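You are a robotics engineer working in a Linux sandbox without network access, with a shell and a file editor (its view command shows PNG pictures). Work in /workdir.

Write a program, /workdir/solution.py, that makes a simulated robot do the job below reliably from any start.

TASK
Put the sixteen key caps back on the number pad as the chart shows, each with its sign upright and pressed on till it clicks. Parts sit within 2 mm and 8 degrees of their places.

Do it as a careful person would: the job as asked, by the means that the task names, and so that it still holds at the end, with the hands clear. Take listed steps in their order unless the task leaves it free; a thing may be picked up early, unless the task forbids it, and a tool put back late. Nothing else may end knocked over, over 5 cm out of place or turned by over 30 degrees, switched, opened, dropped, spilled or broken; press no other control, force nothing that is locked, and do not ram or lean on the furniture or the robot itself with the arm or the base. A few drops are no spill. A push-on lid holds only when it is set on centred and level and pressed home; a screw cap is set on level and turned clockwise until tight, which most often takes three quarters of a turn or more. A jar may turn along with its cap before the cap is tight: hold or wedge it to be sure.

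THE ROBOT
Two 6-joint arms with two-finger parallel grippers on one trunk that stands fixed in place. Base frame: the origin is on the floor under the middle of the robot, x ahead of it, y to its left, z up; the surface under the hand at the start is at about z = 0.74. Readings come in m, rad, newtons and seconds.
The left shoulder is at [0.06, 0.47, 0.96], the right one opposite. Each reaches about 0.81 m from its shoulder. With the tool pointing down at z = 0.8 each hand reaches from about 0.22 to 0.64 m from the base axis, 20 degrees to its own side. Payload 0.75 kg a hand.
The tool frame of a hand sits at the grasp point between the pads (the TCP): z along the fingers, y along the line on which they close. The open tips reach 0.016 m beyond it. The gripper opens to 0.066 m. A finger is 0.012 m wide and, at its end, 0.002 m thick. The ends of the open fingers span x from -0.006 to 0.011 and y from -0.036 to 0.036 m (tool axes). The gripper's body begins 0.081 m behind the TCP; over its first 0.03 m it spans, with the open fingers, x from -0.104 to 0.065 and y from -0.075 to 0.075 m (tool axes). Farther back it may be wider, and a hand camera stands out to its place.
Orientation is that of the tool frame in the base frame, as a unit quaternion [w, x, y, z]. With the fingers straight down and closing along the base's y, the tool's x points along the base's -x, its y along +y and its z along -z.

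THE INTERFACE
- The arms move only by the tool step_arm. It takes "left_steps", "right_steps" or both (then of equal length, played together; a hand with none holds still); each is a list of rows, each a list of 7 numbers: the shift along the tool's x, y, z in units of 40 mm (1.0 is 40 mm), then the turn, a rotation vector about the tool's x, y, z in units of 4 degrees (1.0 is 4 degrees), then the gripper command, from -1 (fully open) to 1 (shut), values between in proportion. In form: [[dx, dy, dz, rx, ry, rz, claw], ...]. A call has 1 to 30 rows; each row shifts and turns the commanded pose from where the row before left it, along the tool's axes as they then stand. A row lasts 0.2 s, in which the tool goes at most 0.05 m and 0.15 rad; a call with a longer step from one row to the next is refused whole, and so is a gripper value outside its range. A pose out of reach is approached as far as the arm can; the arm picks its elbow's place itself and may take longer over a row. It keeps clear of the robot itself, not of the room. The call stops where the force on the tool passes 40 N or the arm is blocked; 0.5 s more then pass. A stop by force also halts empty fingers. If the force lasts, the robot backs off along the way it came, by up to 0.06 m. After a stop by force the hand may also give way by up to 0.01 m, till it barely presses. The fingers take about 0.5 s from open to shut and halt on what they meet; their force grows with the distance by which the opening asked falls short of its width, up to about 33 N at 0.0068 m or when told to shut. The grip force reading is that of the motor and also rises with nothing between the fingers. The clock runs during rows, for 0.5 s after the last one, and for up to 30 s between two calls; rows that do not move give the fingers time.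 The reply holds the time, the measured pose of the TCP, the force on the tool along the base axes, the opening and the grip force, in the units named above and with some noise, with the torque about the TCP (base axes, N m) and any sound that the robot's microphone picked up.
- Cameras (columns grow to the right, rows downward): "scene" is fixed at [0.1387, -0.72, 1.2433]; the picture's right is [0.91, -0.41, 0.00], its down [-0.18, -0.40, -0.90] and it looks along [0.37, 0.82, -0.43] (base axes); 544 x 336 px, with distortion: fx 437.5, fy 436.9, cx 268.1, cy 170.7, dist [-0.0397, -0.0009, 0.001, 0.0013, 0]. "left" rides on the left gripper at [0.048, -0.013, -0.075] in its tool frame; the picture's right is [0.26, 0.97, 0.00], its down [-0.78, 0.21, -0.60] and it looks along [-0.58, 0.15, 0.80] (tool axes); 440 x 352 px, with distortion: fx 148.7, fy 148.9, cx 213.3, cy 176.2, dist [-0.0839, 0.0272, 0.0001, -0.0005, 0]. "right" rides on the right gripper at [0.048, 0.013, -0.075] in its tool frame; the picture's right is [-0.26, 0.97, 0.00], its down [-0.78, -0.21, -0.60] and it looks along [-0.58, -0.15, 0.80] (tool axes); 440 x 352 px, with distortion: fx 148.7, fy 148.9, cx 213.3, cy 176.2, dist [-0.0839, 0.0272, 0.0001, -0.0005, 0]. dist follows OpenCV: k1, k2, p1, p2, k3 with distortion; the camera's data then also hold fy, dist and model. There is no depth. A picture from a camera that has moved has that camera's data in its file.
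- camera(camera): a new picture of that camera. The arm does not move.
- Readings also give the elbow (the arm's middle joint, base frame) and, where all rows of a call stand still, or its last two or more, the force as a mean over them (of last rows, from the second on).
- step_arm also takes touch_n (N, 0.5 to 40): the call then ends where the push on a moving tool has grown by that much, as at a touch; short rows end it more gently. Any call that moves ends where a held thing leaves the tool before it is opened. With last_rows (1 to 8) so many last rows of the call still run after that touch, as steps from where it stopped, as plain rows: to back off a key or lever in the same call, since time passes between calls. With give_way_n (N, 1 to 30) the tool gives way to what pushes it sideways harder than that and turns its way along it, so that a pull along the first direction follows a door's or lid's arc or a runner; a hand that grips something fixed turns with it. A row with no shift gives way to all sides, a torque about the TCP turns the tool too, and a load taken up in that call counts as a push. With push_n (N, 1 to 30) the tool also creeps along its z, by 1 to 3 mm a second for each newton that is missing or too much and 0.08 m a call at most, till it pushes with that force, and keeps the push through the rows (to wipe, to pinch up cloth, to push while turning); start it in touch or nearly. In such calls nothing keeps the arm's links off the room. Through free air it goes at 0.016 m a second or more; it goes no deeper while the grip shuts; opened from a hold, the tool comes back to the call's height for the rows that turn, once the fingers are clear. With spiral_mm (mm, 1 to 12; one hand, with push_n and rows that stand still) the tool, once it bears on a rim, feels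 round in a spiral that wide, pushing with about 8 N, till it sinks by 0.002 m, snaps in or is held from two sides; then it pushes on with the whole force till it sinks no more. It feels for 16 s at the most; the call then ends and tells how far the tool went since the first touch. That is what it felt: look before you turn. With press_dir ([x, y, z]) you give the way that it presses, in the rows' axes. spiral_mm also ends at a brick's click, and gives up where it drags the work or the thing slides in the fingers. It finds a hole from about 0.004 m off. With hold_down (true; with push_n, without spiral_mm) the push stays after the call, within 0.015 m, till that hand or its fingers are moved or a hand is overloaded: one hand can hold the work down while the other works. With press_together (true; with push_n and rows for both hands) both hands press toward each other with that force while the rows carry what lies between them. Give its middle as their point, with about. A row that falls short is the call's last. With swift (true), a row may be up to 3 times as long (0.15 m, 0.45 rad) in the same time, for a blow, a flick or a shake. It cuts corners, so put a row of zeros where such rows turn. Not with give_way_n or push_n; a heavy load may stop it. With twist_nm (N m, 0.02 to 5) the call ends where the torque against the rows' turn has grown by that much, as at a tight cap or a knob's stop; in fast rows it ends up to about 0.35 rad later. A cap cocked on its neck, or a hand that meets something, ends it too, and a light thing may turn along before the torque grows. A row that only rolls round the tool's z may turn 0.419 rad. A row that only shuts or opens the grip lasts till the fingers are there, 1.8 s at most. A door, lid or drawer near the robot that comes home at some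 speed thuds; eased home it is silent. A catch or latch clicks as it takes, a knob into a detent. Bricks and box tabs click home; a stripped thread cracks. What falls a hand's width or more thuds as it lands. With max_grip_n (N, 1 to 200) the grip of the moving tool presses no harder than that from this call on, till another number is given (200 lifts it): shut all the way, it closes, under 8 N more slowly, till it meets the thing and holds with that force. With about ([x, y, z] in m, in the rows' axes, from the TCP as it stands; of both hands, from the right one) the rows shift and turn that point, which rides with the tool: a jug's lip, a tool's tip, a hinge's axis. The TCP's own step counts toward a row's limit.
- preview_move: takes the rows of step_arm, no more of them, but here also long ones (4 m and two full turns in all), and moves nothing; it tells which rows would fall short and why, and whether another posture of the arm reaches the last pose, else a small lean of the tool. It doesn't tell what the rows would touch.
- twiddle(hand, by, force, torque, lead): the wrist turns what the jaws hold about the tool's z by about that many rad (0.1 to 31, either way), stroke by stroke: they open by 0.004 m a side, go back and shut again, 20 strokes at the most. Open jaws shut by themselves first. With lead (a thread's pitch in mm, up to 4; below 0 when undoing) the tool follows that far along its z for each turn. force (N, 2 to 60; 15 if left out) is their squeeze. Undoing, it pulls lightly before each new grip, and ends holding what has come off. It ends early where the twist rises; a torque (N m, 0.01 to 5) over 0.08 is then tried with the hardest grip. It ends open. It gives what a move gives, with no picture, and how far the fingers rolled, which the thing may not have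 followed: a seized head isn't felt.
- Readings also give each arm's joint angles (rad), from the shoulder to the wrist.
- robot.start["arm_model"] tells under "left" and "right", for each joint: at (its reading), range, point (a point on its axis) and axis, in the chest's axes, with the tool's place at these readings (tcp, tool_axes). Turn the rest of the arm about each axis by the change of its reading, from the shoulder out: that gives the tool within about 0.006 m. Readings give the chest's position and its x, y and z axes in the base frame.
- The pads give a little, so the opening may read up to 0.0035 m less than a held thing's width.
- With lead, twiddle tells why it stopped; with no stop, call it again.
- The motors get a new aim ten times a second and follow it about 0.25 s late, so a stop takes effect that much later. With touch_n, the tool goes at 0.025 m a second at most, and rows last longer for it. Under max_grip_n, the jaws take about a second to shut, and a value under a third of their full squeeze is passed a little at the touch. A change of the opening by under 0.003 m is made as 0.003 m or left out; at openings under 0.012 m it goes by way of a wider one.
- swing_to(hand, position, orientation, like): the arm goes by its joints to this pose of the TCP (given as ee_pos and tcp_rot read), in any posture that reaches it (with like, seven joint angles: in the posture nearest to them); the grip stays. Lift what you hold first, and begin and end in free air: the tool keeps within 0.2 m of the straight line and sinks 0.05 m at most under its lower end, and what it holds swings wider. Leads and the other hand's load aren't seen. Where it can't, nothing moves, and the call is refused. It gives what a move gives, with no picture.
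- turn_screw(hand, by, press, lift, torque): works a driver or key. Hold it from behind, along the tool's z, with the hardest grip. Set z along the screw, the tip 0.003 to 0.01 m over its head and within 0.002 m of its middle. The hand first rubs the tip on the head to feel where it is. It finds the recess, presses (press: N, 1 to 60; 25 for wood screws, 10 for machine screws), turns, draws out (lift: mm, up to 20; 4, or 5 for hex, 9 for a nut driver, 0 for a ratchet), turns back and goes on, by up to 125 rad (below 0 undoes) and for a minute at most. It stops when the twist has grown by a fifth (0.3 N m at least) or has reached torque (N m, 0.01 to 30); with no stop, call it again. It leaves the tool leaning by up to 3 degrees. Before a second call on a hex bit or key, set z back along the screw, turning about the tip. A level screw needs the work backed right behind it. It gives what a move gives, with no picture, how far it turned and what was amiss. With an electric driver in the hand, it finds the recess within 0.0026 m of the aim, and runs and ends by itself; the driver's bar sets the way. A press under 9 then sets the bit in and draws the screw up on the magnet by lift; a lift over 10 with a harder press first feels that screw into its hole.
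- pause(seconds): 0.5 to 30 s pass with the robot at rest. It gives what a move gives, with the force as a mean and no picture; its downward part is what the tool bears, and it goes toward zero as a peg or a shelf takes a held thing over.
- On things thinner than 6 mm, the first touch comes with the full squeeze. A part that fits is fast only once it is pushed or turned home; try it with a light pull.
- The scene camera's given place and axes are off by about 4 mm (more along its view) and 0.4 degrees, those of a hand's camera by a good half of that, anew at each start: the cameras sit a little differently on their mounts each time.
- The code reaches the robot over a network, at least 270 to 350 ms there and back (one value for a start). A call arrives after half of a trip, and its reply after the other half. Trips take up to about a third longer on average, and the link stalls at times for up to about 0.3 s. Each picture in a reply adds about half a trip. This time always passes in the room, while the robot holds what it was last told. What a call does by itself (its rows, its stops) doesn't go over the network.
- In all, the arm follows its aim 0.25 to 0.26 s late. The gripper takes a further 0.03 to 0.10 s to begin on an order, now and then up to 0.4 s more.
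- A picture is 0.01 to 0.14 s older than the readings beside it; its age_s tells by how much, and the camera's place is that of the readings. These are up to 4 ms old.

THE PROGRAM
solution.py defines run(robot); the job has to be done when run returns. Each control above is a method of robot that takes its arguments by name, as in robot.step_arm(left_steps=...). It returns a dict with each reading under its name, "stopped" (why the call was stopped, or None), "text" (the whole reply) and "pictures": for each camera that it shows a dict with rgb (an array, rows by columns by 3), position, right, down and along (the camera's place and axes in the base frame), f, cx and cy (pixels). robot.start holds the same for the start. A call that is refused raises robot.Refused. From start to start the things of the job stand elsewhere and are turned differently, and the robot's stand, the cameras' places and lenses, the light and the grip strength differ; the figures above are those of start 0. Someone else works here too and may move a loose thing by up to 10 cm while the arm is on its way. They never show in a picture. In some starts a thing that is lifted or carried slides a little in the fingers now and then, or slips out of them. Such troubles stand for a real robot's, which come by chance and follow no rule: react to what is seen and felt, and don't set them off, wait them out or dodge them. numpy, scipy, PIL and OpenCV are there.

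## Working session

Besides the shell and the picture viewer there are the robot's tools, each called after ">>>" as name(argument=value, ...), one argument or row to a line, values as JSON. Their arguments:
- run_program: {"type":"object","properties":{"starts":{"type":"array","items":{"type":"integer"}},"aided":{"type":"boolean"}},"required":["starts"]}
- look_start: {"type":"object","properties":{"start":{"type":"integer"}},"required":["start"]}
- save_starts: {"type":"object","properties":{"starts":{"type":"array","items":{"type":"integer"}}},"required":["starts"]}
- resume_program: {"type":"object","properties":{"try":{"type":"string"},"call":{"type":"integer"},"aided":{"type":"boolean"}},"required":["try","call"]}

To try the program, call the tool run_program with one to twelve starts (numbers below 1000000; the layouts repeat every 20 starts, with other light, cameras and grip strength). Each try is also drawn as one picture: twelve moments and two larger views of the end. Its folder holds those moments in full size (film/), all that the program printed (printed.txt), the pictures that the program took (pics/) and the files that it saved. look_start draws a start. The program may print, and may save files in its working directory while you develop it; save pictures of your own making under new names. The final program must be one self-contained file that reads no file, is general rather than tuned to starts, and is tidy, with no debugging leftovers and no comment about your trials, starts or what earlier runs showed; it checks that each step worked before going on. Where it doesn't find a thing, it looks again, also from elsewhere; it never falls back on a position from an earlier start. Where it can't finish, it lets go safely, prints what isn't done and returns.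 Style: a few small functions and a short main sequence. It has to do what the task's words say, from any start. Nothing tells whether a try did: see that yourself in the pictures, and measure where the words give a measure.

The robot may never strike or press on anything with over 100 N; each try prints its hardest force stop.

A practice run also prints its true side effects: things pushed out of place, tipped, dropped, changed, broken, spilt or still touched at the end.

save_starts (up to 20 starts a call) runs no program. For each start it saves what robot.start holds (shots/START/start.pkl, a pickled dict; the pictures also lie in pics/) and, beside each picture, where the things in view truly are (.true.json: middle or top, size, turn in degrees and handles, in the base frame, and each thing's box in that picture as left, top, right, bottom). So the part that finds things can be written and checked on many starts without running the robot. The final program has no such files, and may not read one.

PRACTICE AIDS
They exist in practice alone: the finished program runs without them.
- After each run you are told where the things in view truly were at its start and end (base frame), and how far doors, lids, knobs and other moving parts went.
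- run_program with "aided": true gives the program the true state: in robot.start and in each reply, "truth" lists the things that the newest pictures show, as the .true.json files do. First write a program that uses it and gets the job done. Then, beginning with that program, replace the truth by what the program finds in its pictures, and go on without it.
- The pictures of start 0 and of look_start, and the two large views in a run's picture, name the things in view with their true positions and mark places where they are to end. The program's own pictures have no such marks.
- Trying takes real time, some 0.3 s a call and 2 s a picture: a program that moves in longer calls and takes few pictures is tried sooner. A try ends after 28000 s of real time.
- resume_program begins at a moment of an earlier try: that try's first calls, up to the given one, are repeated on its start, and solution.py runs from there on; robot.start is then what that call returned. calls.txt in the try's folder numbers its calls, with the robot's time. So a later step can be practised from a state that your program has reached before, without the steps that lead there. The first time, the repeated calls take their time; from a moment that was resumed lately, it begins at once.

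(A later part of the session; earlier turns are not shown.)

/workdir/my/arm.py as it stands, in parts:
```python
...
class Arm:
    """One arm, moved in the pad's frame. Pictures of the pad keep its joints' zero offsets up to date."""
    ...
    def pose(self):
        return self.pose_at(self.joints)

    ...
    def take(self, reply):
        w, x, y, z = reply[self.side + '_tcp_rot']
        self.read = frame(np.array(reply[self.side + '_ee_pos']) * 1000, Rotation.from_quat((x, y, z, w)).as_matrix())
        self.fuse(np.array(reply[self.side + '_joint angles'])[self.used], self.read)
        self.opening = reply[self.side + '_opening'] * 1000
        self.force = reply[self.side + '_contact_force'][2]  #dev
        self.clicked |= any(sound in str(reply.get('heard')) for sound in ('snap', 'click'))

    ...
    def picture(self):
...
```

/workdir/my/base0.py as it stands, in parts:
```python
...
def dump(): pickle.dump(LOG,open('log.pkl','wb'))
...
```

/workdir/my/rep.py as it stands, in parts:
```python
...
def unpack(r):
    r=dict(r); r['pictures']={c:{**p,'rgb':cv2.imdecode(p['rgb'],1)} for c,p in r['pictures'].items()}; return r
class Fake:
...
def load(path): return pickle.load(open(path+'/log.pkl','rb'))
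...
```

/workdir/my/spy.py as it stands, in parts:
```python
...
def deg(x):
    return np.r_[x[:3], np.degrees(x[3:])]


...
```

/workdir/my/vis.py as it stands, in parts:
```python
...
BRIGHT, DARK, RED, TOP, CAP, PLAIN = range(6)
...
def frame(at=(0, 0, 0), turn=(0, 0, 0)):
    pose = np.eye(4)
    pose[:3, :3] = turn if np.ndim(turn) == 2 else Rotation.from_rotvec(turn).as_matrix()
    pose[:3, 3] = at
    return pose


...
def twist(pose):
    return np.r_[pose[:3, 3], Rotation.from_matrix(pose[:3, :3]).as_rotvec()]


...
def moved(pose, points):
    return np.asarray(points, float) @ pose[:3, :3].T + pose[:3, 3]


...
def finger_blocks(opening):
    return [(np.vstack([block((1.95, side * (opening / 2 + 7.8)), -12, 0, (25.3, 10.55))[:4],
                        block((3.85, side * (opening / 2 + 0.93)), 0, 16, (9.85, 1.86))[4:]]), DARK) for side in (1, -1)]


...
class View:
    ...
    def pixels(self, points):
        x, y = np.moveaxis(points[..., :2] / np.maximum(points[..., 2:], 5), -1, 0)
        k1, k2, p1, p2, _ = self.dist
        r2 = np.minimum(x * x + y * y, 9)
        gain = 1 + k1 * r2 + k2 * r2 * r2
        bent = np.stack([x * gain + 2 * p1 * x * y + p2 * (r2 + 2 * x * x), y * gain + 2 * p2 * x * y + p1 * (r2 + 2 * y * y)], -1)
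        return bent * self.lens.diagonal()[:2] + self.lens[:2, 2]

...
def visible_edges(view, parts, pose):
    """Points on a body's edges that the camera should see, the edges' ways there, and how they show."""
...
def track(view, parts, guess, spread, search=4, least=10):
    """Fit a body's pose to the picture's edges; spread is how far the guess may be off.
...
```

>>> run_program(
  starts=[21,22,23],
  aided=true,
)

```text
start 21: the program ran to its end; ended at 619 s after 345 calls; force stops 0; side effects: none; picture: runs/029_start21/film.png
truly, at the start (base frame, m): key cap middle [0.582, 0.093, 0.753], turned -94.0 degrees; key cap middle [0.52, -0.192, 0.753], turned -85.0 degrees; key cap middle [0.452, 0.038, 0.753], turned -77.0 degrees; key cap middle [0.455, 0.092, 0.753], turned -85.0 degrees; key cap middle [0.454, -0.246, 0.753], turned -81.0 degrees; key cap middle [0.522, 0.143, 0.753], turned -85.0 degrees; key cap middle [0.521, 0.042, 0.753], turned -93.0 degrees; key cap middle [0.587, -0.191, 0.753], turned -100.0 degrees; key cap middle [0.452, 0.145, 0.753], turned -79.0 degrees; key cap middle [0.517, -0.247, 0.753], turned -94.0 degrees; key cap middle [0.457, -0.194, 0.753], turned -86.0 degrees; key cap middle [0.523, -0.142, 0.753], turned -79.0 degrees; key cap middle [0.453, -0.141, 0.753], turned -80.0 degrees; key cap middle [0.517, 0.096, 0.753], turned -90.0 degrees; key cap middle [0.584, 0.043, 0.753], turned -91.0 degrees; key cap middle [0.586, -0.142, 0.753], turned -96.0 degrees
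truly, at the end (base frame, m): key cap middle [0.558, -0.04, 0.773], turned -90.0 degrees; key cap middle [0.558, -0.059, 0.773], turned -90.0 degrees; key cap middle [0.453, 0.038, 0.753], turned -77.0 degrees; key cap middle [0.456, 0.092, 0.753], turned -85.0 degrees; key cap middle [0.455, -0.246, 0.753], turned -81.0 degrees; key cap middle [0.539, -0.04, 0.773], turned -90.0 degrees; key cap middle [0.539, -0.059, 0.773], turned -90.0 degrees; key cap middle [0.52, -0.021, 0.773], turned -90.0 degrees; key cap middle [0.453, 0.145, 0.753], turned -79.0 degrees; key cap middle [0.518, -0.246, 0.753], turned -94.0 degrees; key cap middle [0.457, -0.193, 0.753], turned -86.0 degrees; key cap middle [0.523, -0.141, 0.753], turned -79.0 degrees; key cap middle [0.454, -0.14, 0.753], turned -80.0 degrees; key cap middle [0.482, -0.031, 0.773], turned -89.0 degrees; key cap middle [0.482, -0.059, 0.773], turned -90.0 degrees; key cap middle [0.491, -0.078, 0.773], turned -90.0 degrees
real 917 cpu 58

start 22: the program crashed; ended at 18 s after 13 calls; force stops 0; side effects: none; picture: runs/029_start22/film.png
truly, at the start (base frame, m): key cap middle [0.582, 0.093, 0.753], turned -94.0 degrees; key cap middle [0.52, -0.192, 0.753], turned -85.0 degrees; key cap middle [0.452, 0.038, 0.753], turned -77.0 degrees; key cap middle [0.455, 0.092, 0.753], turned -85.0 degrees; key cap middle [0.454, -0.247, 0.753], turned -81.0 degrees; key cap middle [0.522, 0.143, 0.753], turned -85.0 degrees; key cap middle [0.521, 0.042, 0.753], turned -93.0 degrees; key cap middle [0.587, -0.191, 0.753], turned -100.0 degrees; key cap middle [0.452, 0.145, 0.753], turned -79.0 degrees; key cap middle [0.517, -0.247, 0.753], turned -94.0 degrees; key cap middle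 [0.457, -0.194, 0.753], turned -86.0 degrees; key cap middle [0.523, -0.142, 0.753], turned -79.0 degrees; key cap middle [0.453, -0.141, 0.753], turned -80.0 degrees; key cap middle [0.518, 0.096, 0.753], turned -90.0 degrees; key cap middle [0.584, 0.043, 0.753], turned -91.0 degrees; key cap middle [0.586, -0.142, 0.753], turned -96.0 degrees
truly, at the end (base frame, m): key cap middle [0.582, 0.093, 0.753], turned -94.0 degrees; key cap middle [0.52, -0.192, 0.753], turned -85.0 degrees; key cap middle [0.452, 0.038, 0.753], turned -77.0 degrees; key cap middle [0.455, 0.092, 0.753], turned -85.0 degrees; key cap middle [0.454, -0.247, 0.753], turned -81.0 degrees; key cap middle [0.522, 0.143, 0.753], turned -85.0 degrees; key cap middle [0.521, 0.042, 0.753], turned -93.0 degrees; key cap middle [0.587, -0.191, 0.753], turned -100.0 degrees; key cap middle [0.452, 0.145, 0.753], turned -79.0 degrees; key cap middle [0.517, -0.247, 0.753], turned -94.0 degrees; key cap middle [0.457, -0.194, 0.753], turned -86.0 degrees; key cap middle [0.523, -0.142, 0.753], turned -79.0 degrees; key cap middle [0.453, -0.141, 0.753], turned -80.0 degrees; key cap middle [0.518, 0.096, 0.753], turned -90.0 degrees; key cap middle [0.584, 0.043, 0.753], turned -91.0 degrees; key cap middle [0.586, -0.142, 0.753], turned -96.0 degrees
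real 23 cpu 1
Traceback (most recent call last):
  File "solution.py", line 1375, in run
    main(Spy(robot))
    ~~~~^^^^^^^^^^^^
  File "solution.py", line 1410, in main
    job.prepare()
    ~~~~~~~~~~~^^
  File "solution.py", line 1004, in prepare
    arm.calibrate()
    ~~~~~~~~~~~~~^^
  File "solution.py", line 777, in calibrate
    raise Trouble(f'the {self.side} hand does not find the pad')
<run_path>.Trouble: the right hand does not find the pad

start 23: the program ran to its end; ended at 699 s after 398 calls; force stops 0; side effects: none; picture: runs/029_start23/film.png
truly, at the start (base frame, m): key cap middle [0.582, 0.093, 0.753], turned -94.0 degrees; key cap middle [0.52, -0.192, 0.753], turned -85.0 degrees; key cap middle [0.452, 0.038, 0.753], turned -77.0 degrees; key cap middle [0.455, 0.092, 0.753], turned -85.0 degrees; key cap middle [0.454, -0.247, 0.753], turned -81.0 degrees; key cap middle [0.522, 0.143, 0.753], turned -85.0 degrees; key cap middle [0.521, 0.042, 0.753], turned -93.0 degrees; key cap middle [0.587, -0.191, 0.753], turned -100.0 degrees; key cap middle [0.452, 0.145, 0.753], turned -79.0 degrees; key cap middle [0.517, -0.247, 0.753], turned -94.0 degrees; key cap middle [0.457, -0.194, 0.753], turned -86.0 degrees; key cap middle [0.523, -0.142, 0.753], turned -79.0 degrees; key cap middle [0.453, -0.141, 0.753], turned -80.0 degrees; key cap middle [0.518, 0.096, 0.753], turned -90.0 degrees; key cap middle [0.584, 0.043, 0.753], turned -91.0 degrees; key cap middle [0.586, -0.142, 0.753], turned -96.0 degrees
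truly, at the end (base frame, m): key cap middle [0.557, -0.04, 0.773], turned -89.0 degrees; key cap middle [0.557, -0.059, 0.773], turned -91.0 degrees; key cap middle [0.452, 0.039, 0.753], turned -77.0 degrees; key cap middle [0.455, 0.093, 0.753], turned -85.0 degrees; key cap middle [0.454, -0.245, 0.753], turned -81.0 degrees; key cap middle [0.538, -0.04, 0.773], turned -90.0 degrees; key cap middle [0.538, -0.059, 0.773], turned -89.0 degrees; key cap middle [0.519, -0.021, 0.773], turned -90.0 degrees; key cap middle [0.452, 0.146, 0.753], turned -79.0 degrees; key cap middle [0.517, -0.246, 0.753], turned -94.0 degrees; key cap middle [0.457, -0.193, 0.753], turned -86.0 degrees; key cap middle [0.523, -0.141, 0.753], turned -79.0 degrees; key cap middle [0.453, -0.14, 0.753], turned -80.0 degrees; key cap middle [0.481, -0.03, 0.773], turned -90.0 degrees; key cap middle [0.481, -0.059, 0.773], turned -90.0 degrees; key cap middle [0.491, -0.078, 0.773], turned -90.0 degrees
Key 0: the cap does not click onto its stem
real 1053 cpu 54
```

```bash
cd /workdir; cat runs/029_start22/notes.txt; grep -h "fingers d" runs/02[6-9]*/notes.txt | awk '{print $NF}' | sort | uniq -c | sort -k2 | head -30; grep "limit\|swing" runs/029_start21/notes.txt; cd my; cat > t44.py <<'E'
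from rep import *
L=load('../runs/029_start22'); ims=[cv2.imdecode(e[2]['pictures']['right']['rgb'],1)[...,::-1] for e in L if e[0]=='camera']
cv2.imwrite('a.png',np.vstack([np.hstack(ims[:3]),np.hstack(ims[3:6])]))
E
python t44.py
```

```text
[3] fingers d=[-3.19 -0.8  -0.7   0.02  0.01 -0.01] fit=0.52
[5] fingers d=[-0.09  0.04 -0.92  0.01  0.   -0.  ] fit=0.5
[7] fingers d=[ 0.12 -0.03  0.22  0.02  0.01 -0.01] fit=0.51
[9] fingers d=[-0.02 -0.01  0.03 -0.    0.01  0.01] fit=0.49
[11] fingers d=[ 0.02  0.05 -0.4   0.01  0.01  0.  ] fit=0.52
[13] fingers d=[ 0.11 -0.01  0.15  0.02  0.02 -0.02] fit=0.51
     21 cap
      1 fit=0.47
      1 fit=0.49
      1 fit=0.5
      2 fit=0.51
      2 fit=0.52
      1 fit=0.57
      1 fit=0.68
      1 fit=0.89
      1 fit=0.9
      1 fit=0.92
      1 fit=0.93
      3 fit=0.94
      2 fit=0.95
      8 fit=0.96
      6 fit=0.97
      6 fit=0.98
      9 fit=0.99
      7 fit=1.0
[18] limit 60 want=[  785.55  1094.12   811.06  -321.8    658.15 -2515.48] aim=[  785.55  1085.62   793.06  -327.8    654.15 -2509.48] got=[  786.92  1093.73   802.6   -326.29   659.75 -2513.07] miss=[-1.23  1.74 -3.65]
[19] swing 60 want=[  785.55  1094.12   811.06  -321.8    658.15 -2515.48] aim=[  781.05  1085.62   811.06  -321.3    654.15 -2521.48] got=[  785.41  1094.64   806.48  -324.41   648.9  -2513.01] miss=[-1.75  1.97 -2.49]
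[19] swing+ 60 want=[  785.55  1094.12   811.06  -321.8    658.15 -2515.48] aim=[  781.05  1085.62   811.06  -321.3    654.15 -2521.48] got=[  785.41  1094.64   806.48  -324.41   648.9  -2513.01] miss=[-1.75  1.97 -2.49]
[20] limit 70 want=[  773.36  1134.61   728.57  -293.57   693.5  -2556.4 ] aim=[  773.36  1126.11   710.57  -299.57   689.5  -2550.4 ] got=[  776.27  1137.79   723.3   -298.42   694.78 -2555.37] miss=[0.46 1.48 0.04]
[21] swing 70 want=[  773.36  1134.61   728.57  -293.57   693.5  -2556.4 ] aim=[  768.86  1092.72   728.57  -293.07   689.5  -2562.4 ] got=[  775.57  1137.75   723.16  -294.58   698.31 -2560.27] miss=[0.75 0.9  0.48]
[21] swing+ 70 want=[  773.36  1134.61   728.57  -293.57   693.5  -2556.4 ] aim=[  768.86  1092.72   728.57  -293.07   689.5  -2562.4 ] got=[  775.57  1137.75   723.16  -294.58   698.31 -2560.27] miss=[0.75 0.9  0.48]
[22] limit 80 want=[  761.46  1183.18   629.79  -265.44   737.36 -2597.74] aim=[  761.46  1174.68   611.79  -271.44   733.36 -2591.74] got=[  762.24  1187.49   627.65  -268.79   741.62 -2591.71] miss=[ 0.59 -0.67  2.48]
[23] swing 80 want=[  761.46  1183.18   629.79  -265.44   737.36 -2597.74] aim=[  756.96  1140.88   629.79  -264.94   733.36 -2603.74] got=[  762.45  1186.83   627.87  -264.41   740.27 -2605.26] miss=[0.94 0.05 2.14]
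[23] swing+ 80 want=[  761.46  1183.18   629.79  -265.44   737.36 -2597.74] aim=[  756.96  1140.88   629.79  -264.94   733.36 -2603.74] got=[  762.45  1186.83   627.87  -264.41   740.27 -2605.26] miss=[0.94 0.05 2.14]
[24] limit 85 want=[  755.62  1212.43   570.38  -251.11   764.41 -2619.09] aim=[  755.62  1203.93   552.38  -257.11   760.41 -2613.09] got=[  757.51  1222.33   558.48  -252.95   773.87 -2621.54] miss=[0.88 0.12 3.1 ]
[25] swing 85 want=[  755.62  1212.43   570.38  -251.11   764.41 -2619.09] aim=[  751.12  1169.92   570.38  -250.61   760.41 -2613.09] got=[  757.46  1218.47   563.89  -249.82   769.57 -2617.84] miss=[1.16 0.63 2.24]
[26] swing+ 85 want=[  755.62  1212.43   570.38  -251.11   764.41 -2619.09] aim=[  755.62  1232.43   570.38  -251.11   764.41 -2619.09] got=[  756.48  1216.04   590.15  -254.92   746.9  -2610.84] miss=[ 2.18 -0.89  8.58]
[27] limit 90 want=[  749.85  1247.48   499.25  -236.19   797.34 -2641.6 ] aim=[  749.85  1238.98   481.25  -242.19   793.34 -2635.6 ] got=[  752.5   1224.85   539.39  -242.32   764.53 -2633.46] miss=[ 1.05  2.3  -3.47]
[28] swing 90 want=[  749.85  1247.48   499.25  -236.19   797.34 -2641.6 ] aim=[  745.35  1238.98   481.25  -235.69   799.34 -2647.6 ] got=[  752.27  1237.43   527.15  -242.44   788.63 -2634.1 ] miss=[ 2.78 -0.95  3.06]
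[28] REFUSED swing_to it found no way there; nothing moved
[28] limit 90 a move was refused: it found no way there; nothing moved
[30] limit 95 want=[  744.15  1294.14   404.69  -219.71   841.89 -2666.94] aim=[  744.15  1285.64   386.69  -225.71   837.89 -2660.94] got=[  745.34  1241.25   475.71  -223.4    821.52 -2662.17] miss=[  2.12  -0.53 -10.99]
[30] REFUSED swing_to it found no way there; nothing moved
[30] limit 95 a move was refused: it found no way there; nothing moved
[30] limit 100 a pose is out of reach
```

View /workdir/my/a.png

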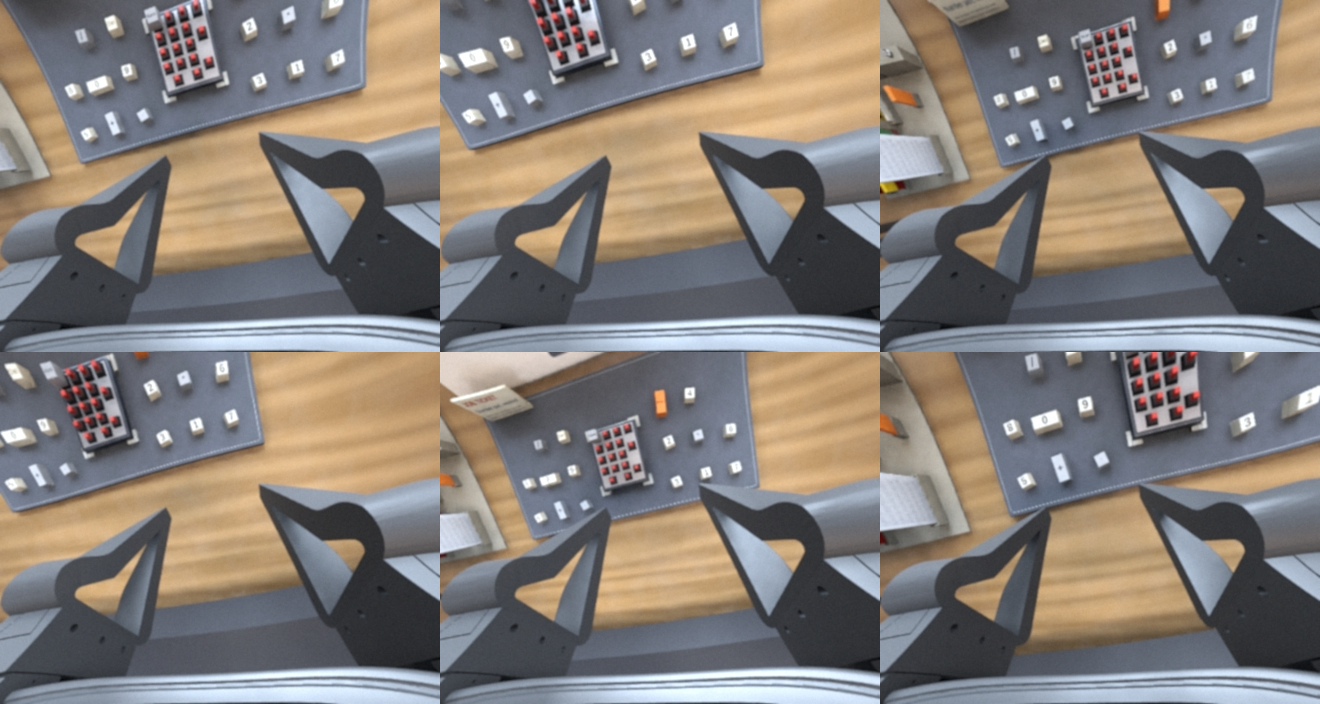

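```bash
cd /workdir/my; grep -B1 -A2 "fingers.*fit=0\.[4-8]" ../runs/02[6-8]*/notes.txt | cut -c1-160; cat > t44.py <<'E'
from rep import *
L=load('../runs/029_start22'); R=Fake(L[0][2]); arm=Arm(R,'right')
for e in L[1:]:
    if e[0]=='swing_to': arm.take(e[2])
    if e[0]=='camera': break
class Rb:
    def camera(s,camera): return unpack(e[2])
arm.robot=Rb(); view=arm.picture(); view.layers[DARK]=-view.rgb[...,0]-view.rgb[...,1]
ims=[]
for off in itertools.product((0,-3,3),(0,),(0,-3,3)):
    tool,fit,_=track(view,finger_blocks(arm.opening),arm.pose@frame(off),(3,3,3,.003,.003,.003),search=8)
    print(off,deg(twist(inv(arm.pose)@tool)).round(2),round(fit,2))
    if off==(0,0,0):
      for T in (arm.pose,tool):
        im=cv2.resize(view.rgb[110:230,130:330].astype(np.uint8)[...,::-1],None,fx=6,fy=6,interpolation=cv2.INTER_CUBIC)
        pts,_,_=visible_edges(view,finger_blocks(arm.opening),inv(view.place)@T)
        for u,v in view.pixels(moved(inv(view.place)@T,pts)): cv2.circle(im,(int((u-130+.5)*6),int((v-110+.5)*6)),2,(0,255,0),-1)
        ims.append(im[:500])
cv2.imwrite('a.png',np.vstack(ims)); print(arm.opening)
E
python t44.py
```

```text
../runs/027_start22/notes.txt:[3] fingers d=[-2.48 -1.22 -1.11  0.03  0.01 -0.01] fit=0.47
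../runs/027_start22/notes.txt-[5] fingers d=[ 0.98 -0.11  4.06  0.09  0.   -0.19] fit=0.94
../runs/027_start22/notes.txt:[7] fingers d=[-0.33 -0.11  0.53 -0.   -0.01  0.01] fit=0.57
../runs/027_start22/notes.txt-[7] pad w=[516.54 -45.21 748.2    0.84   1.27   0.08] fit=0.93
../runs/027_start22/notes.txt-[10] fingers d=[ 1.65 -1.37 -1.81  0.02  0.02 -0.06] fit=0.94
--
../runs/028_start27/notes.txt:[3] fingers d=[-0.62  1.02  1.52  0.04 -0.01 -0.04] fit=0.68
../runs/028_start27/notes.txt-[5] fingers d=[-1.05 -1.37  3.19  0.19 -0.   -0.29] fit=0.96
../runs/028_start27/notes.txt-[7] fingers d=[-0.05 -0.03  0.19  0.08 -0.01 -0.1 ] fit=0.9
--
../runs/028_start31/notes.txt-[3] pad w=[514.66 -65.15 740.08   2.17   3.13  -5.44] fit=0.79
../runs/028_start31/notes.txt:[6] fingers d=[ 2.31  2.86  0.07  0.02  0.01 -0.03] fit=0.89
../runs/028_start31/notes.txt-[6] pad w=[524.38 -42.01 746.2   -1.5    0.59   3.29] fit=0.93
../runs/028_start31/notes.txt-[9] survey -100 -130 2 * 6 1 3 7 6
(0, 0, 0) [-3.19 -0.8  -0.7   0.02  0.01 -0.01] 0.52
(0, 0, -3) [-3.54 -0.68 -3.85  0.02  0.01 -0.  ] 0.51
(0, 0, 3) [-2.16 -0.95  4.55  0.05  0.   -0.1 ] 0.89
(-3, 0, 0) [-3.11 -0.82 -0.46  0.01  0.01  0.01] 0.51
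(-3, 0, -3) [-3.37 -0.74 -2.41  0.01  0.02 -0.02] 0.51
(-3, 0, 3) [-2.14 -0.95  4.53  0.05 -0.   -0.1 ] 0.88
(3, 0, 0) [-2.11 -0.93  4.35  0.04  0.01 -0.09] 0.87
(3, 0, -3) [-2.08 -0.93  4.13  0.05  0.01 -0.11] 0.89
(3, 0, 3) [-2.14 -0.95  4.49  0.04  0.   -0.09] 0.89
66.0
```

View /workdir/my/a.png

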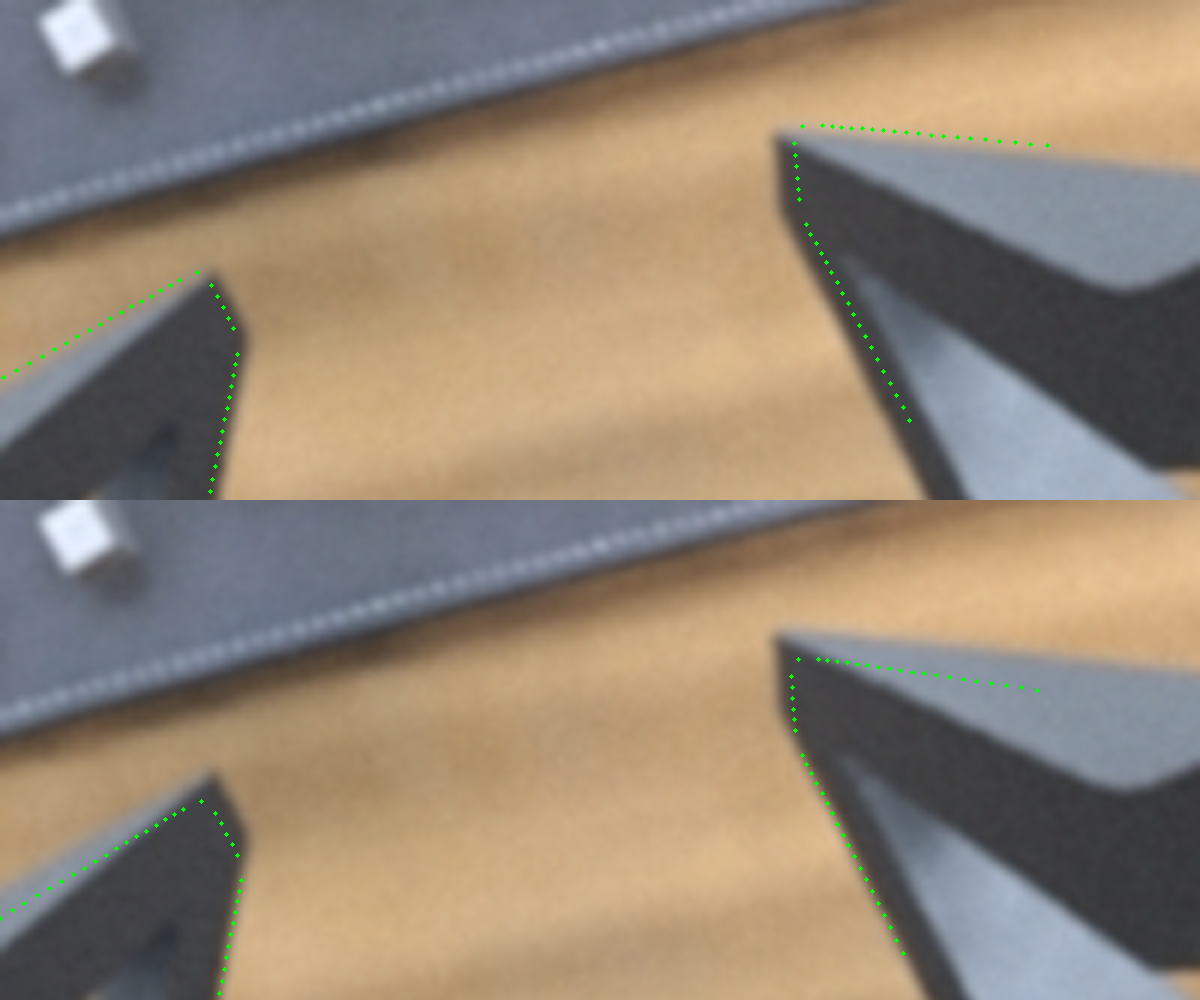

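```bash
cd /workdir/my; grep -h "cap \|shut\|down\|TROUBLE" ../runs/029_start21/notes.txt | cut -c1-190 | head -40; grep -B14 -A30 "TROUBLE" ../runs/029_start23/notes.txt | cut -c1-190
cat > mkcal.py <<'E'
from rep import *
import glob,os
for run in sorted(glob.glob('../runs/01[45]_*')+glob.glob('../runs/02[5-9]_*')+glob.glob('../runs/0[3-9][0-9]_*')):
    out='cal/'+run[8:]+'.pkl'
    if os.path.exists(out) or not os.path.exists(run+'/log.pkl'): continue
    L=load(run); items=[]; last={}
    for e in L[1:60]:
        if e[0]=='step_arm': break
        if e[0]=='swing_to': last=e[2]
        if e[0]=='camera': items.append((e[1]['camera'],last,e[2]))
    pickle.dump((L[0][2],items),open(out,'wb'))
E
mkdir -p cal; python mkcal.py; ls cal | wc -l
```

```text
[34] cap / d=[-0.41 -0.65  0.    0.    0.    0.74] at=[ 62.29 142.15  10.     0.     0.    -3.24] fit=0.94 score=[0.99 0.16 0.99 0.16] arm=left spot=[-85.  25.  10.   0.   0.   0.]
[36] shut opening=0.0 before=[-0.61 -0.23 -0.93] tip=[ 0.39  0.16 -0.17] width=18.0
[36] TROUBLE / the fingers do not hold the cap
[49] cap / d=[-0.   -0.04  0.    0.    0.    0.11] at=[ 71.67 130.66  10.     0.     0.    -4.64] fit=0.95 score=[0.99 0.17 0.99 0.17] arm=left spot=[-85.  25.  10.  -0.  -0.   0.]
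[51] shut opening=16.0 before=[-0.31 -1.07  0.08] tip=[-0.54 -0.35 -0.19] width=18.0
[53] down at=[ 0.9   1.49 -0.37  0.08 -0.02  0.07] F=5.1 opening=16.0
[60] cap / d=[-0.22  0.19  0.    0.    0.    0.35] at=[-84.48  26.78  10.     0.     0.     0.3 ] fit=0.95 score=[0.98 0.14 0.98 0.14] arm=right spot=None
[63] shut opening=14.8 before=[-0.61 -0.67 -0.34] tip=[-1.04 -0.29  0.05] width=18.0
[78] cap Del d=[-0.33 -0.83  0.    0.    0.   -0.83] at=[63.55 92.37 10.    0.    0.   -1.25] fit=1.0 score=[0.95 0.04 0.8  0.03] arm=left spot=[-85.  25.  10.   0.   0.   0.]
[81] shut opening=0.0 before=[-0.11  0.   -0.87] tip=[2.03 0.92 1.15] width=18.0
[81] TROUBLE Del the fingers do not hold the cap
[94] cap Del d=[-0.32 -0.42  0.    0.    0.    0.26] at=[72.2  85.3  10.    0.    0.   -5.34] fit=1.0 score=[0.96 0.03 0.83 0.03] arm=left spot=[-85.  25.  10.  -0.  -0.   0.]
[96] shut opening=17.0 before=[-1.35 -0.33 -1.57] tip=[-2.23  1.69 -4.26] width=18.0
[99] shut opening=15.1 before=[-0.51 -1.13 -0.76] tip=[-0.02 -1.4   1.26] width=18.0
[101] down at=[ 2.44  0.45  0.23 -0.38 -0.32  0.35] F=4.9 opening=15.1
[108] cap Del d=[-0.08  0.08  0.    0.    0.   -1.19] at=[-81.42  25.34  10.     0.     0.     3.45] fit=0.98 score=[ 0.94  0.03  0.75 -0.  ] arm=right spot=None
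[113] shut opening=15.1 before=[ 0.84  0.35 -0.71] tip=[ 0.62  1.45 -0.79] width=18.0
[128] cap 0 d=[-0.18 -0.22  0.    0.    0.    1.42] at=[ -1.94 145.84  10.     0.     0.    -0.1 ] fit=0.98 score=[ 0.97 -1.    0.97 -1.  ] arm=left spot=[-85.  25.  10.   0.   0.   0.]
[131] shut opening=0.9 before=[-0.12  0.54 -0.98] tip=[1.09 0.28 0.46] width=37.05
[131] TROUBLE 0 the fingers do not hold the cap
[144] cap 0 d=[-0.16  0.04  0.    0.    0.   -0.09] at=[  8.36 128.42  10.     0.     0.     0.05] fit=0.93 score=[ 0.97 -1.    0.97 -1.  ] arm=left spot=[-85.  25.  10.   0.  -0.   0.]
[148] shut opening=35.4 before=[-0.15  0.12  1.18] tip=[0.36 0.37 1.29] width=37.05
[150] down at=[ 0.93  0.85 -0.78  0.1  -0.48 -0.04] F=9.4 opening=35.4
[157] cap 0 d=[-0.17 -0.47  0.    0.    0.    0.17] at=[-84.23  29.53  10.     0.     0.     4.05] fit=0.96 score=[ 0.97 -1.    0.97 -1.  ] arm=right spot=None
[160] shut opening=33.7 before=[-0.57 -1.14  0.38] tip=[-1.05 -1.27  0.34] width=37.05
[174] cap Enter d=[ 0.29 -0.66  0.    0.    0.    0.15] at=[ 66.79 -91.81  10.     0.     0.    -6.3 ] fit=1.0 score=[ 0.94 -1.    0.84 -1.  ] arm=right spot=[-85.  -0.  10.   0.   0.   0.]
[176] shut opening=16.3 before=[-0.09  0.4  -0.05] tip=[-0.14 -0.35 -0.52] width=18.0
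[178] down at=[ 1.52  1.74 -0.12  0.56 -0.18 -0.2 ] F=2.3 opening=16.3
[184] cap Enter d=[ 0.16 -0.14  0.    0.    0.   -0.48] at=[-82.62   0.86  10.     0.     0.    -5.65] fit=0.9 score=[ 0.93 -1.    0.79 -1.  ] arm=right spot=None
[187] shut opening=14.5 before=[-0.81 -0.66  0.69] tip=[-0.55 -0.39  1.14] width=18.0
[201] cap 4 d=[0.99 0.34 0.   0.   0.   0.01] at=[  67.31 -140.85   10.      0.      0.    -10.31] fit=1.0 score=[0.95 0.56 0.45 0.53] arm=right spot=[-85.  25.  10.   0.   0.   0.]
[203] shut opening=0.0 before=[0.42 1.26 0.85] tip=[0.4  1.34 1.13] width=18.0
[203] TROUBLE 4 the fingers do not hold the cap
[216] cap 4 d=[ 0.13 -0.01  0.    0.    0.   -0.49] at=[  77.2  -132.34   10.      0.      0.     -2.06] fit=1.0 score=[0.95 0.57 0.47 0.55] arm=right spot=None
[219] shut opening=14.8 before=[-1.2  -1.39  0.41] tip=[-1.87 -2.79  0.44] width=18.0
[234] cap 9 d=[ 0.1   0.54  0.    0.    0.   -1.04] at=[ 1.5  92.34 10.    0.    0.   -4.4 ] fit=1.0 score=[0.97 0.39 0.82 0.37] arm=left spot=[-85.  25.  10.   0.   0.   0.]
[237] shut opening=0.0 before=[ 0.29 -0.57  0.62] tip=[ 1.32 -0.41  1.88] width=18.0
[237] TROUBLE 9 the fingers do not hold the cap
[250] cap 9 d=[0.09 0.13 0.   0.   0.   0.21] at=[11.34 84.33 10.    0.    0.    3.09] fit=0.98 score=[0.98 0.4  0.83 0.4 ] arm=left spot=[-85.  25.  10.  -0.  -0.   0.]
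[252] shut opening=16.3 before=[-0.33 -0.01 -1.36] tip=[ 0.1   0.03 -1.03] width=18.0
[25] swing 85 want=[  779.25  1169.9    654.78  -316.86   683.06 -2578.76] aim=[  783.75  1127.29   654.78  -316.36   679.06 -2584.76] got=[  780.21  1174.49   651.04  -320.7    689.24 -2574
[26] swing+ 85 want=[  779.25  1169.9    654.78  -316.86   683.06 -2578.76] aim=[  779.25  1189.9    654.78  -316.86   683.06 -2578.76] got=[  778.31  1181.2    661.6   -313.96   672.81 -257
[27] limit 90 want=[  773.32  1196.79   600.14  -302.65   707.61 -2599.88] aim=[  773.32  1188.29   582.14  -308.65   703.61 -2593.88] got=[  772.89  1191.06   598.72  -299.39   703.09 -2605
[28] swing 90 want=[  773.32  1196.79   600.14  -302.65   707.61 -2599.88] aim=[  777.82  1188.29   600.14  -308.65   709.61 -2593.88] got=[  773.13  1199.76   611.19  -302.25   705.62 -2600
[29] swing+ 90 want=[  773.32  1196.79   600.14  -302.65   707.61 -2599.88] aim=[  773.32  1216.79   600.14  -302.65   707.61 -2599.88] got=[  773.2   1205.15   609.83  -306.55   715.18 -259
[30] limit 95 want=[  767.47  1228.06   536.65  -288.06   736.62 -2621.78] aim=[  767.47  1219.56   518.65  -294.06   732.62 -2615.78] got=[  769.87  1196.45   560.2   -294.83   723.14 -2620
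[31] swing 95 want=[  767.47  1228.06   536.65  -288.06   736.62 -2621.78] aim=[  762.97  1219.56   518.65  -287.56   738.62 -2627.78] got=[  769.15  1194.68   542.63  -294.55   737.19 -2619
[31] REFUSED swing_to it found no way there; nothing moved
[31] limit 95 a move was refused: it found no way there; nothing moved
[33] limit 100 want=[  761.69  1266.81   458.07  -272.57   773.16 -2645.37] aim=[  761.69  1258.31   440.07  -278.57   769.16 -2639.37] got=[  761.49  1191.2    508.14  -279.13   747.49 -264
[33] REFUSED swing_to it found no way there; nothing moved
[33] limit 100 a move was refused: it found no way there; nothing moved
[37] cap / d=[-0.66  0.12  0.    0.    0.   -0.52] at=[ 61.76 142.62  10.     0.     0.    -3.44] fit=0.78 score=[0.99 0.16 0.99 0.16] arm=left spot=[-85.  25.  10.   0.   0.   0.]
[39] shut opening=0.0 before=[ 0.68  0.71 -1.12] tip=[ 2.23  0.85 -0.14] width=18.0
[39] TROUBLE / the fingers do not hold the cap
[52] cap / d=[-0.24 -0.05  0.    0.    0.    0.89] at=[ 72.48 130.63  10.     0.     0.    -6.38] fit=0.82 score=[0.98 0.17 0.98 0.17] arm=left spot=[-85.  25.  10.  -0.  -0.   0.]
[54] shut opening=16.4 before=[ 1.39  0.1  -0.96] tip=[ 2.23  0.75 -2.2 ] width=18.0
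[56] down at=[-0.56 -0.91 -0.2  -0.1  -0.2  -0.01] F=4.7 opening=16.4
[63] cap / d=[ 0.11 -0.11  0.    0.    0.    0.15] at=[-84.96  24.06  10.     0.     0.     0.58] fit=0.84 score=[0.98 0.14 0.98 0.14] arm=right spot=None
[64] touch tip=[-83.93  25.2    0.09] F=6.8
[70] shut opening=13.9 before=[0.96 1.14 0.33] tip=[2.22 2.97 2.94] width=18.0
[75] shut opening=14.3 before=[0.24 0.29 0.1 ] tip=[0.23 1.22 1.47] width=18.0
[78] shut opening=15.0 before=[0.   0.04 0.07] tip=[ 0.87 -0.85 -0.36] width=18.0
[80] held ahead=0.89 score=0.8700000047683716 opening=15.0
[83] held ahead=-0.11 score=0.8299999833106995 opening=14.4
[84] land / at=[-0.27  0.7  32.61] F=1.8
[86] pressed / at=[-1.64 -0.9  29.73] F=-0.6 clicked=True
[90] seated / d=[-0.22 -0.05  0.01 -0.   -0.01  0.64] fit=0.91 score=[0.98 0.11 0.98 0.12]
[93] cap Del d=[-0.14  0.24  0.    0.    0.   -0.32] at=[63.64 92.89 10.    0.    0.   -1.1 ] fit=1.0 score=[0.87 0.05 0.73 0.05] arm=left spot=[-85.  25.  10.   0.   0.   0.]
[96] shut opening=0.0 before=[-0.1   0.75 -1.38] tip=[-0.33  1.06 -1.32] width=18.0
[96] TROUBLE Del the fingers do not hold the cap
[109] cap Del d=[-0.37 -0.73  0.    0.    0.   -0.75] at=[ 74.36  89.98  10.     0.     0.   -16.82] fit=0.91 score=[0.92 0.07 0.79 0.06] arm=left spot=[-85.  25.  10.  -0.  -0.   0.]
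[111] shut opening=15.4 before=[-0.19 -0.03 -1.16] tip=[ 0.92 -0.4   0.89] width=18.0
[113] down at=[-0.18 -0.05  0.31 -0.11 -0.26 -0.13] F=6.9 opening=15.3
[120] cap Del d=[-0.13 -0.12  0.    0.    0.    0.89] at=[-84.58  24.85  10.     0.     0.     1.83] fit=0.91 score=[0.89 0.05 0.7  0.02] arm=right spot=None
[121] touch tip=[-84.66  25.61   0.13] F=4.5
[124] shut opening=14.7 before=[-0.49  1.22 -0.36] tip=[-0.13  1.76 -0.42] width=18.0
[126] held ahead=-0.44 score=0.8600000143051147 opening=14.7
[129] held ahead=0.11 score=0.8500000238418579 opening=14.0
[130] land Del at=[ 0.69  4.32 35.34] F=4.7
[136] held ahead=-0.11 score=0.8500000238418579 opening=14.0
[137] land Del at=[-0.4   0.4  32.83] F=3.7
[139] pressed Del at=[-0.37 -0.41 30.57] F=-2.0 clicked=True
[143] seated Del d=[-0.01 -0.12  0.03  0.   -0.04  0.71] fit=0.72 score=[0.93 0.01 0.73 0.01]
[146] cap 0 d=[-0.45  0.34  0.    0.    0.   -0.22] at=[ -2.15 146.41  10.     0.     0.     0.2 ] fit=1.0 score=[ 0.97 -1.    0.97 -1.  ] arm=left spot=[-85.  25.  10.   0.   0.   0.]
[149] shut opening=0.0 before=[ 0.75  0.29 -0.01] tip=[1.83 0.56 0.74] width=37.05
[149] TROUBLE 0 the fingers do not hold the cap
[162] cap 0 d=[0.04 0.22 0.   0.   0.   0.05] at=[  9.13 131.73  10.     0.     0.     0.92] fit=0.82 score=[ 0.96 -1.    0.96 -1.  ] arm=left spot=None
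[163] touch tip=[ 11.25 131.23   1.27] F=4.0
[166] shut opening=33.9 before=[0.9  0.61 0.66] tip=[1.08 1.22 0.46] width=37.05
[168] held ahead=-0.11 score=0.9599999785423279 opening=33.9
[171] held ahead=0.11 score=0.9399999976158142 opening=33.2
[172] land 0 at=[-0.26  0.64 32.33] F=0.7
[173] harder
[175] pressed 0 at=[ 2.87  2.62 30.36] F=-0.4 clicked=False
[175] TROUBLE 0 the cap does not click onto its stem
[177] down at=[ 0.06 -1.2   2.7  -0.14 -0.31  0.26] F=6.8 opening=33.5
[184] cap 0 d=[-0.03 -0.73  0.    0.    0.    0.11] at=[-89.24  21.03  10.     0.     0.     0.58] fit=0.86 score=[ 0.95 -1.    0.95 -1.  ] arm=right spot=None
[185] touch tip=[-89.93  22.13   0.01] F=6.1
[187] shut opening=33.3 before=[-0.62 -0.89  0.03] tip=[ 0.27 -0.56  1.83] width=37.05
[190] shut opening=34.4 before=[-0.13 -0.31 -0.31] tip=[-0.82 -1.57 -1.72] width=37.05
[193] shut opening=33.5 before=[ 0.12  1.   -0.32] tip=[0.38 1.82 0.87] width=37.05
[195] held ahead=-0.22 score=0.949999988079071 opening=33.5
[198] held ahead=-0.11 score=0.9700000286102295 opening=32.8
[199] land 0 at=[ 0.07  1.02 33.94] F=1.2
[201] pressed 0 at=[-0.26 -0.47 29.87] F=-1.1 clicked=True
[205] seated 0 d=[-0.08 -0.08  0.01 -0.05 -0.09  0.01] fit=0.94 score=[ 0.97 -1.    0.97 -1.  ]
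[207] cap Enter d=[ 0.88 -1.1   0.    0.    0.   -0.02] at=[ 67.34 -92.13  10.     0.     0.    -6.32] fit=0.98 score=[ 0.97 -1.    0.89 -1.  ] arm=right spot=[-85.  -0.  10.   0.   0.   0.]
[209] shut opening=16.1 before=[-1.35  2.26  0.8 ] tip=[-1.05  2.63  1.  ] width=18.0
[211] down at=[-0.4   2.1  -0.29  0.49 -0.16 -0.  ] F=6.2 opening=16.1
[217] cap Enter d=[ 0.2  -0.07  0.    0.    0.    0.44] at=[-83.29   0.98  10.     0.     0.    -5.5 ] fit=0.94 score=[ 0.97 -1.    0.89 -1.  ] arm=right spot=None
[218] touch tip=[-84.86   3.36   0.08] F=6.6
[227] shut opening=14.6 before=[-0.16  0.42 -0.52] tip=[0.26 1.21 0.76] width=18.0
[229] held ahead=-0.22 score=0.8299999833106995 opening=14.6
[232] held ahead=-0.11 score=0.8199999928474426 opening=13.7
[233] land Enter at=[-1.05  0.59 33.66] F=0.9
[235] pressed Enter at=[-0.34 -0.66 30.14] F=-1.0 clicked=True
[239] seated Enter d=[ 0.11  0.19  0.05  0.05 -0.02  1.87] fit=0.71 score=[ 0.95 -1.    0.85 -1.  ]
[241] cap 4 d=[ 0.98 -0.85  0.    0.    0.    0.27] at=[  67.2  -141.72   10.      0.      0.     -9.87] fit=1.0 score=[0.94 0.56 0.43 0.49] arm=right spot=[-85.  25.  10.   0.   0.   0.]
[243] shut opening=0.0 before=[2.06 0.72 0.69] tip=[2.42 0.21 0.91] width=18.0
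[243] TROUBLE 4 the fingers do not hold the cap
[256] cap 4 d=[-0.08 -0.23  0.    0.    0.   -0.3 ] at=[  86.32 -131.64   10.      0.      0.      7.84] fit=0.9 score=[0.95 0.6  0.47 0.53] arm=right spot=None
[257] touch tip=[  86.95 -130.33    1.32] F=8.3
[264] shut opening=14.6 before=[-0.32  0.81  0.43] tip=[-1.16 -0.08  0.5 ] width=18.0
[266] held ahead=-0.78 score=0.9100000262260437 opening=14.6
[269] held ahead=0.11 score=0.9200000166893005 opening=13.9
[270] land 4 at=[-0.09 -0.25 31.25] F=3.3
[272] pressed 4 at=[-0.25 -0.22 30.32] F=-0.9 clicked=True
[276] seated 4 d=[ 0.2  -0.06  0.03 -0.01 -0.04 -0.55] fit=0.97 score=[0.95 0.55 0.45 0.54]
[279] cap 9 d=[-0.02  0.67  0.    0.    0.    1.45] at=[ 1.1  92.36 10.    0.    0.   -2.33] fit=1.0 score=[0.96 0.38 0.82 0.38] arm=left spot=[-85.  25.  10.   0.   0.   0.]
[284] shut opening=0.0 before=[-0.28  0.12 -0.82] tip=[-0.43  0.59 -1.08] width=18.0
[284] TROUBLE 9 the fingers do not hold the cap
[297] cap 9 d=[ 0.07  0.34  0.    0.    0.   -0.4 ] at=[11.79 85.29 10.    0.    0.   -1.25] fit=0.93 score=[0.96 0.37 0.8  0.36] arm=left spot=[-85.  25.  10.  -0.  -0.   0.]
[299] shut opening=16.8 before=[-0.59 -0.1  -0.32] tip=[-1.35  1.17 -2.68] width=18.0
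[302] shut opening=16.0 before=[ 0.79 -1.28  0.91] tip=[ 1.73 -1.41  1.33] width=18.0
[304] down at=[ 2.15 -0.39 -0.03 -0.09 -0.31  0.15] F=5.8 opening=15.5
[311] cap 9 d=[ 0.19 -0.3   0.    0.    0.   -0.18] at=[-82.55  24.07  10.     0.     0.     0.25] fit=0.98 score=[0.97 0.37 0.79 0.36] arm=right spot=None
[312] touch tip=[-82.29  25.46   0.9 ] F=7.0
[314] shut opening=14.8 before=[-1.31 -1.63 -0.2 ] tip=[-1.52 -2.73 -0.83] width=18.0
[316] held ahead=-0.11 score=0.949999988079071 opening=14.8
[319] held ahead=0.0 score=0.9300000071525574 opening=14.1
[320] land 9 at=[-0.35 -0.06 31.56] F=2.4
[322] pressed 9 at=[-0.15  0.39 30.59] F=-1.3 clicked=True
[326] seated 9 d=[-0.01  1.49  0.03 -0.01 -0.03  0.84] fit=0.69 score=[0.62 0.33 0.61 0.38]
[326] TROUBLE * no forced grip
[328] cap * d=[-0.17  0.2   0.    0.    0.   -0.49] at=[   0.04 -142.02   10.      0.      0.      4.42] fit=0.85 score=[0.98 0.67 0.32 0.65] arm=right spot=None
[329] touch tip=[   0.53 -140.33    0.95] F=7.4
[334] shut opening=14.7 before=[-0.06  0.84 -0.26] tip=[1.26 0.84 0.77] width=18.0
[336] held ahead=0.78 score=0.9700000286102295 opening=14.7
[339] held ahead=0.0 score=0.9399999976158142 opening=14.0
[340] land * at=[-0.18  0.42 30.23] F=4.0
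[342] pressed * at=[-0.62  0.31 29.37] F=-1.0 clicked=True
[346] seated * d=[-0.14 -0.13  0.    0.01  0.01  0.02] fit=0.94 score=[0.99 0.6  0.26 0.63]
[349] cap 8 d=[-0.33 -0.25  0.    0.    0.    0.06] at=[  3.28 194.25  10.     0.     0.     5.45] fit=1.0 score=[0.95 0.43 0.91 0.43] arm=left spot=[-85.  25.  10.   0.   0.   0.]
[352] shut opening=0.0 before=[-0.15  0.57 -0.97] tip=[-0.52 -0.52 -0.52] width=18.0
[352] TROUBLE 8 the fingers do not hold the cap
[365] cap 8 d=[ 0.16  0.43  0.    0.    0.   -0.38] at=[ 16.48 191.95  10.     0.     0.   -12.3 ] fit=0.82 score=[0.95 0.43 0.92 0.43] arm=left spot=[-85.  25.  10.  -0.  -0.   0.]
[367] shut opening=16.0 before=[ 2.14 -0.21  0.59] tip=[ 3.03 -0.72  1.29] width=18.0
[369] down at=[ 1.38 -2.1   0.38 -0.39 -0.36  0.  ] F=4.3 opening=15.3
[376] cap 8 d=[-0.03 -0.33  0.    0.    0.    0.26] at=[-82.84  21.43  10.     0.     0.     1.43] fit=0.93 score=[0.97 0.43 0.92 0.43] arm=right spot=None
[377] touch tip=[-83.11  23.22   0.66] F=4.1
[379] shut opening=14.4 before=[ 1.35 -0.46  0.32] tip=[1.87 0.57 2.41] width=18.0
[384] shut opening=14.8 before=[-0.15  0.11 -0.02] tip=[0.37 0.63 0.29] width=18.0
[386] held ahead=0.56 score=0.9300000071525574 opening=14.8
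[389] held ahead=-0.11 score=0.9100000262260437 opening=14.1
[390] land 8 at=[ 0.34  1.82 34.84] F=1.9
[392] pressed 8 at=[-0.29 -0.5  30.01] F=-0.9 clicked=True
[396] seated 8 d=[-0.04 -0.14  0.02  0.02 -0.    1.05] fit=0.81 score=[0.97 0.38 0.91 0.38]
43
```

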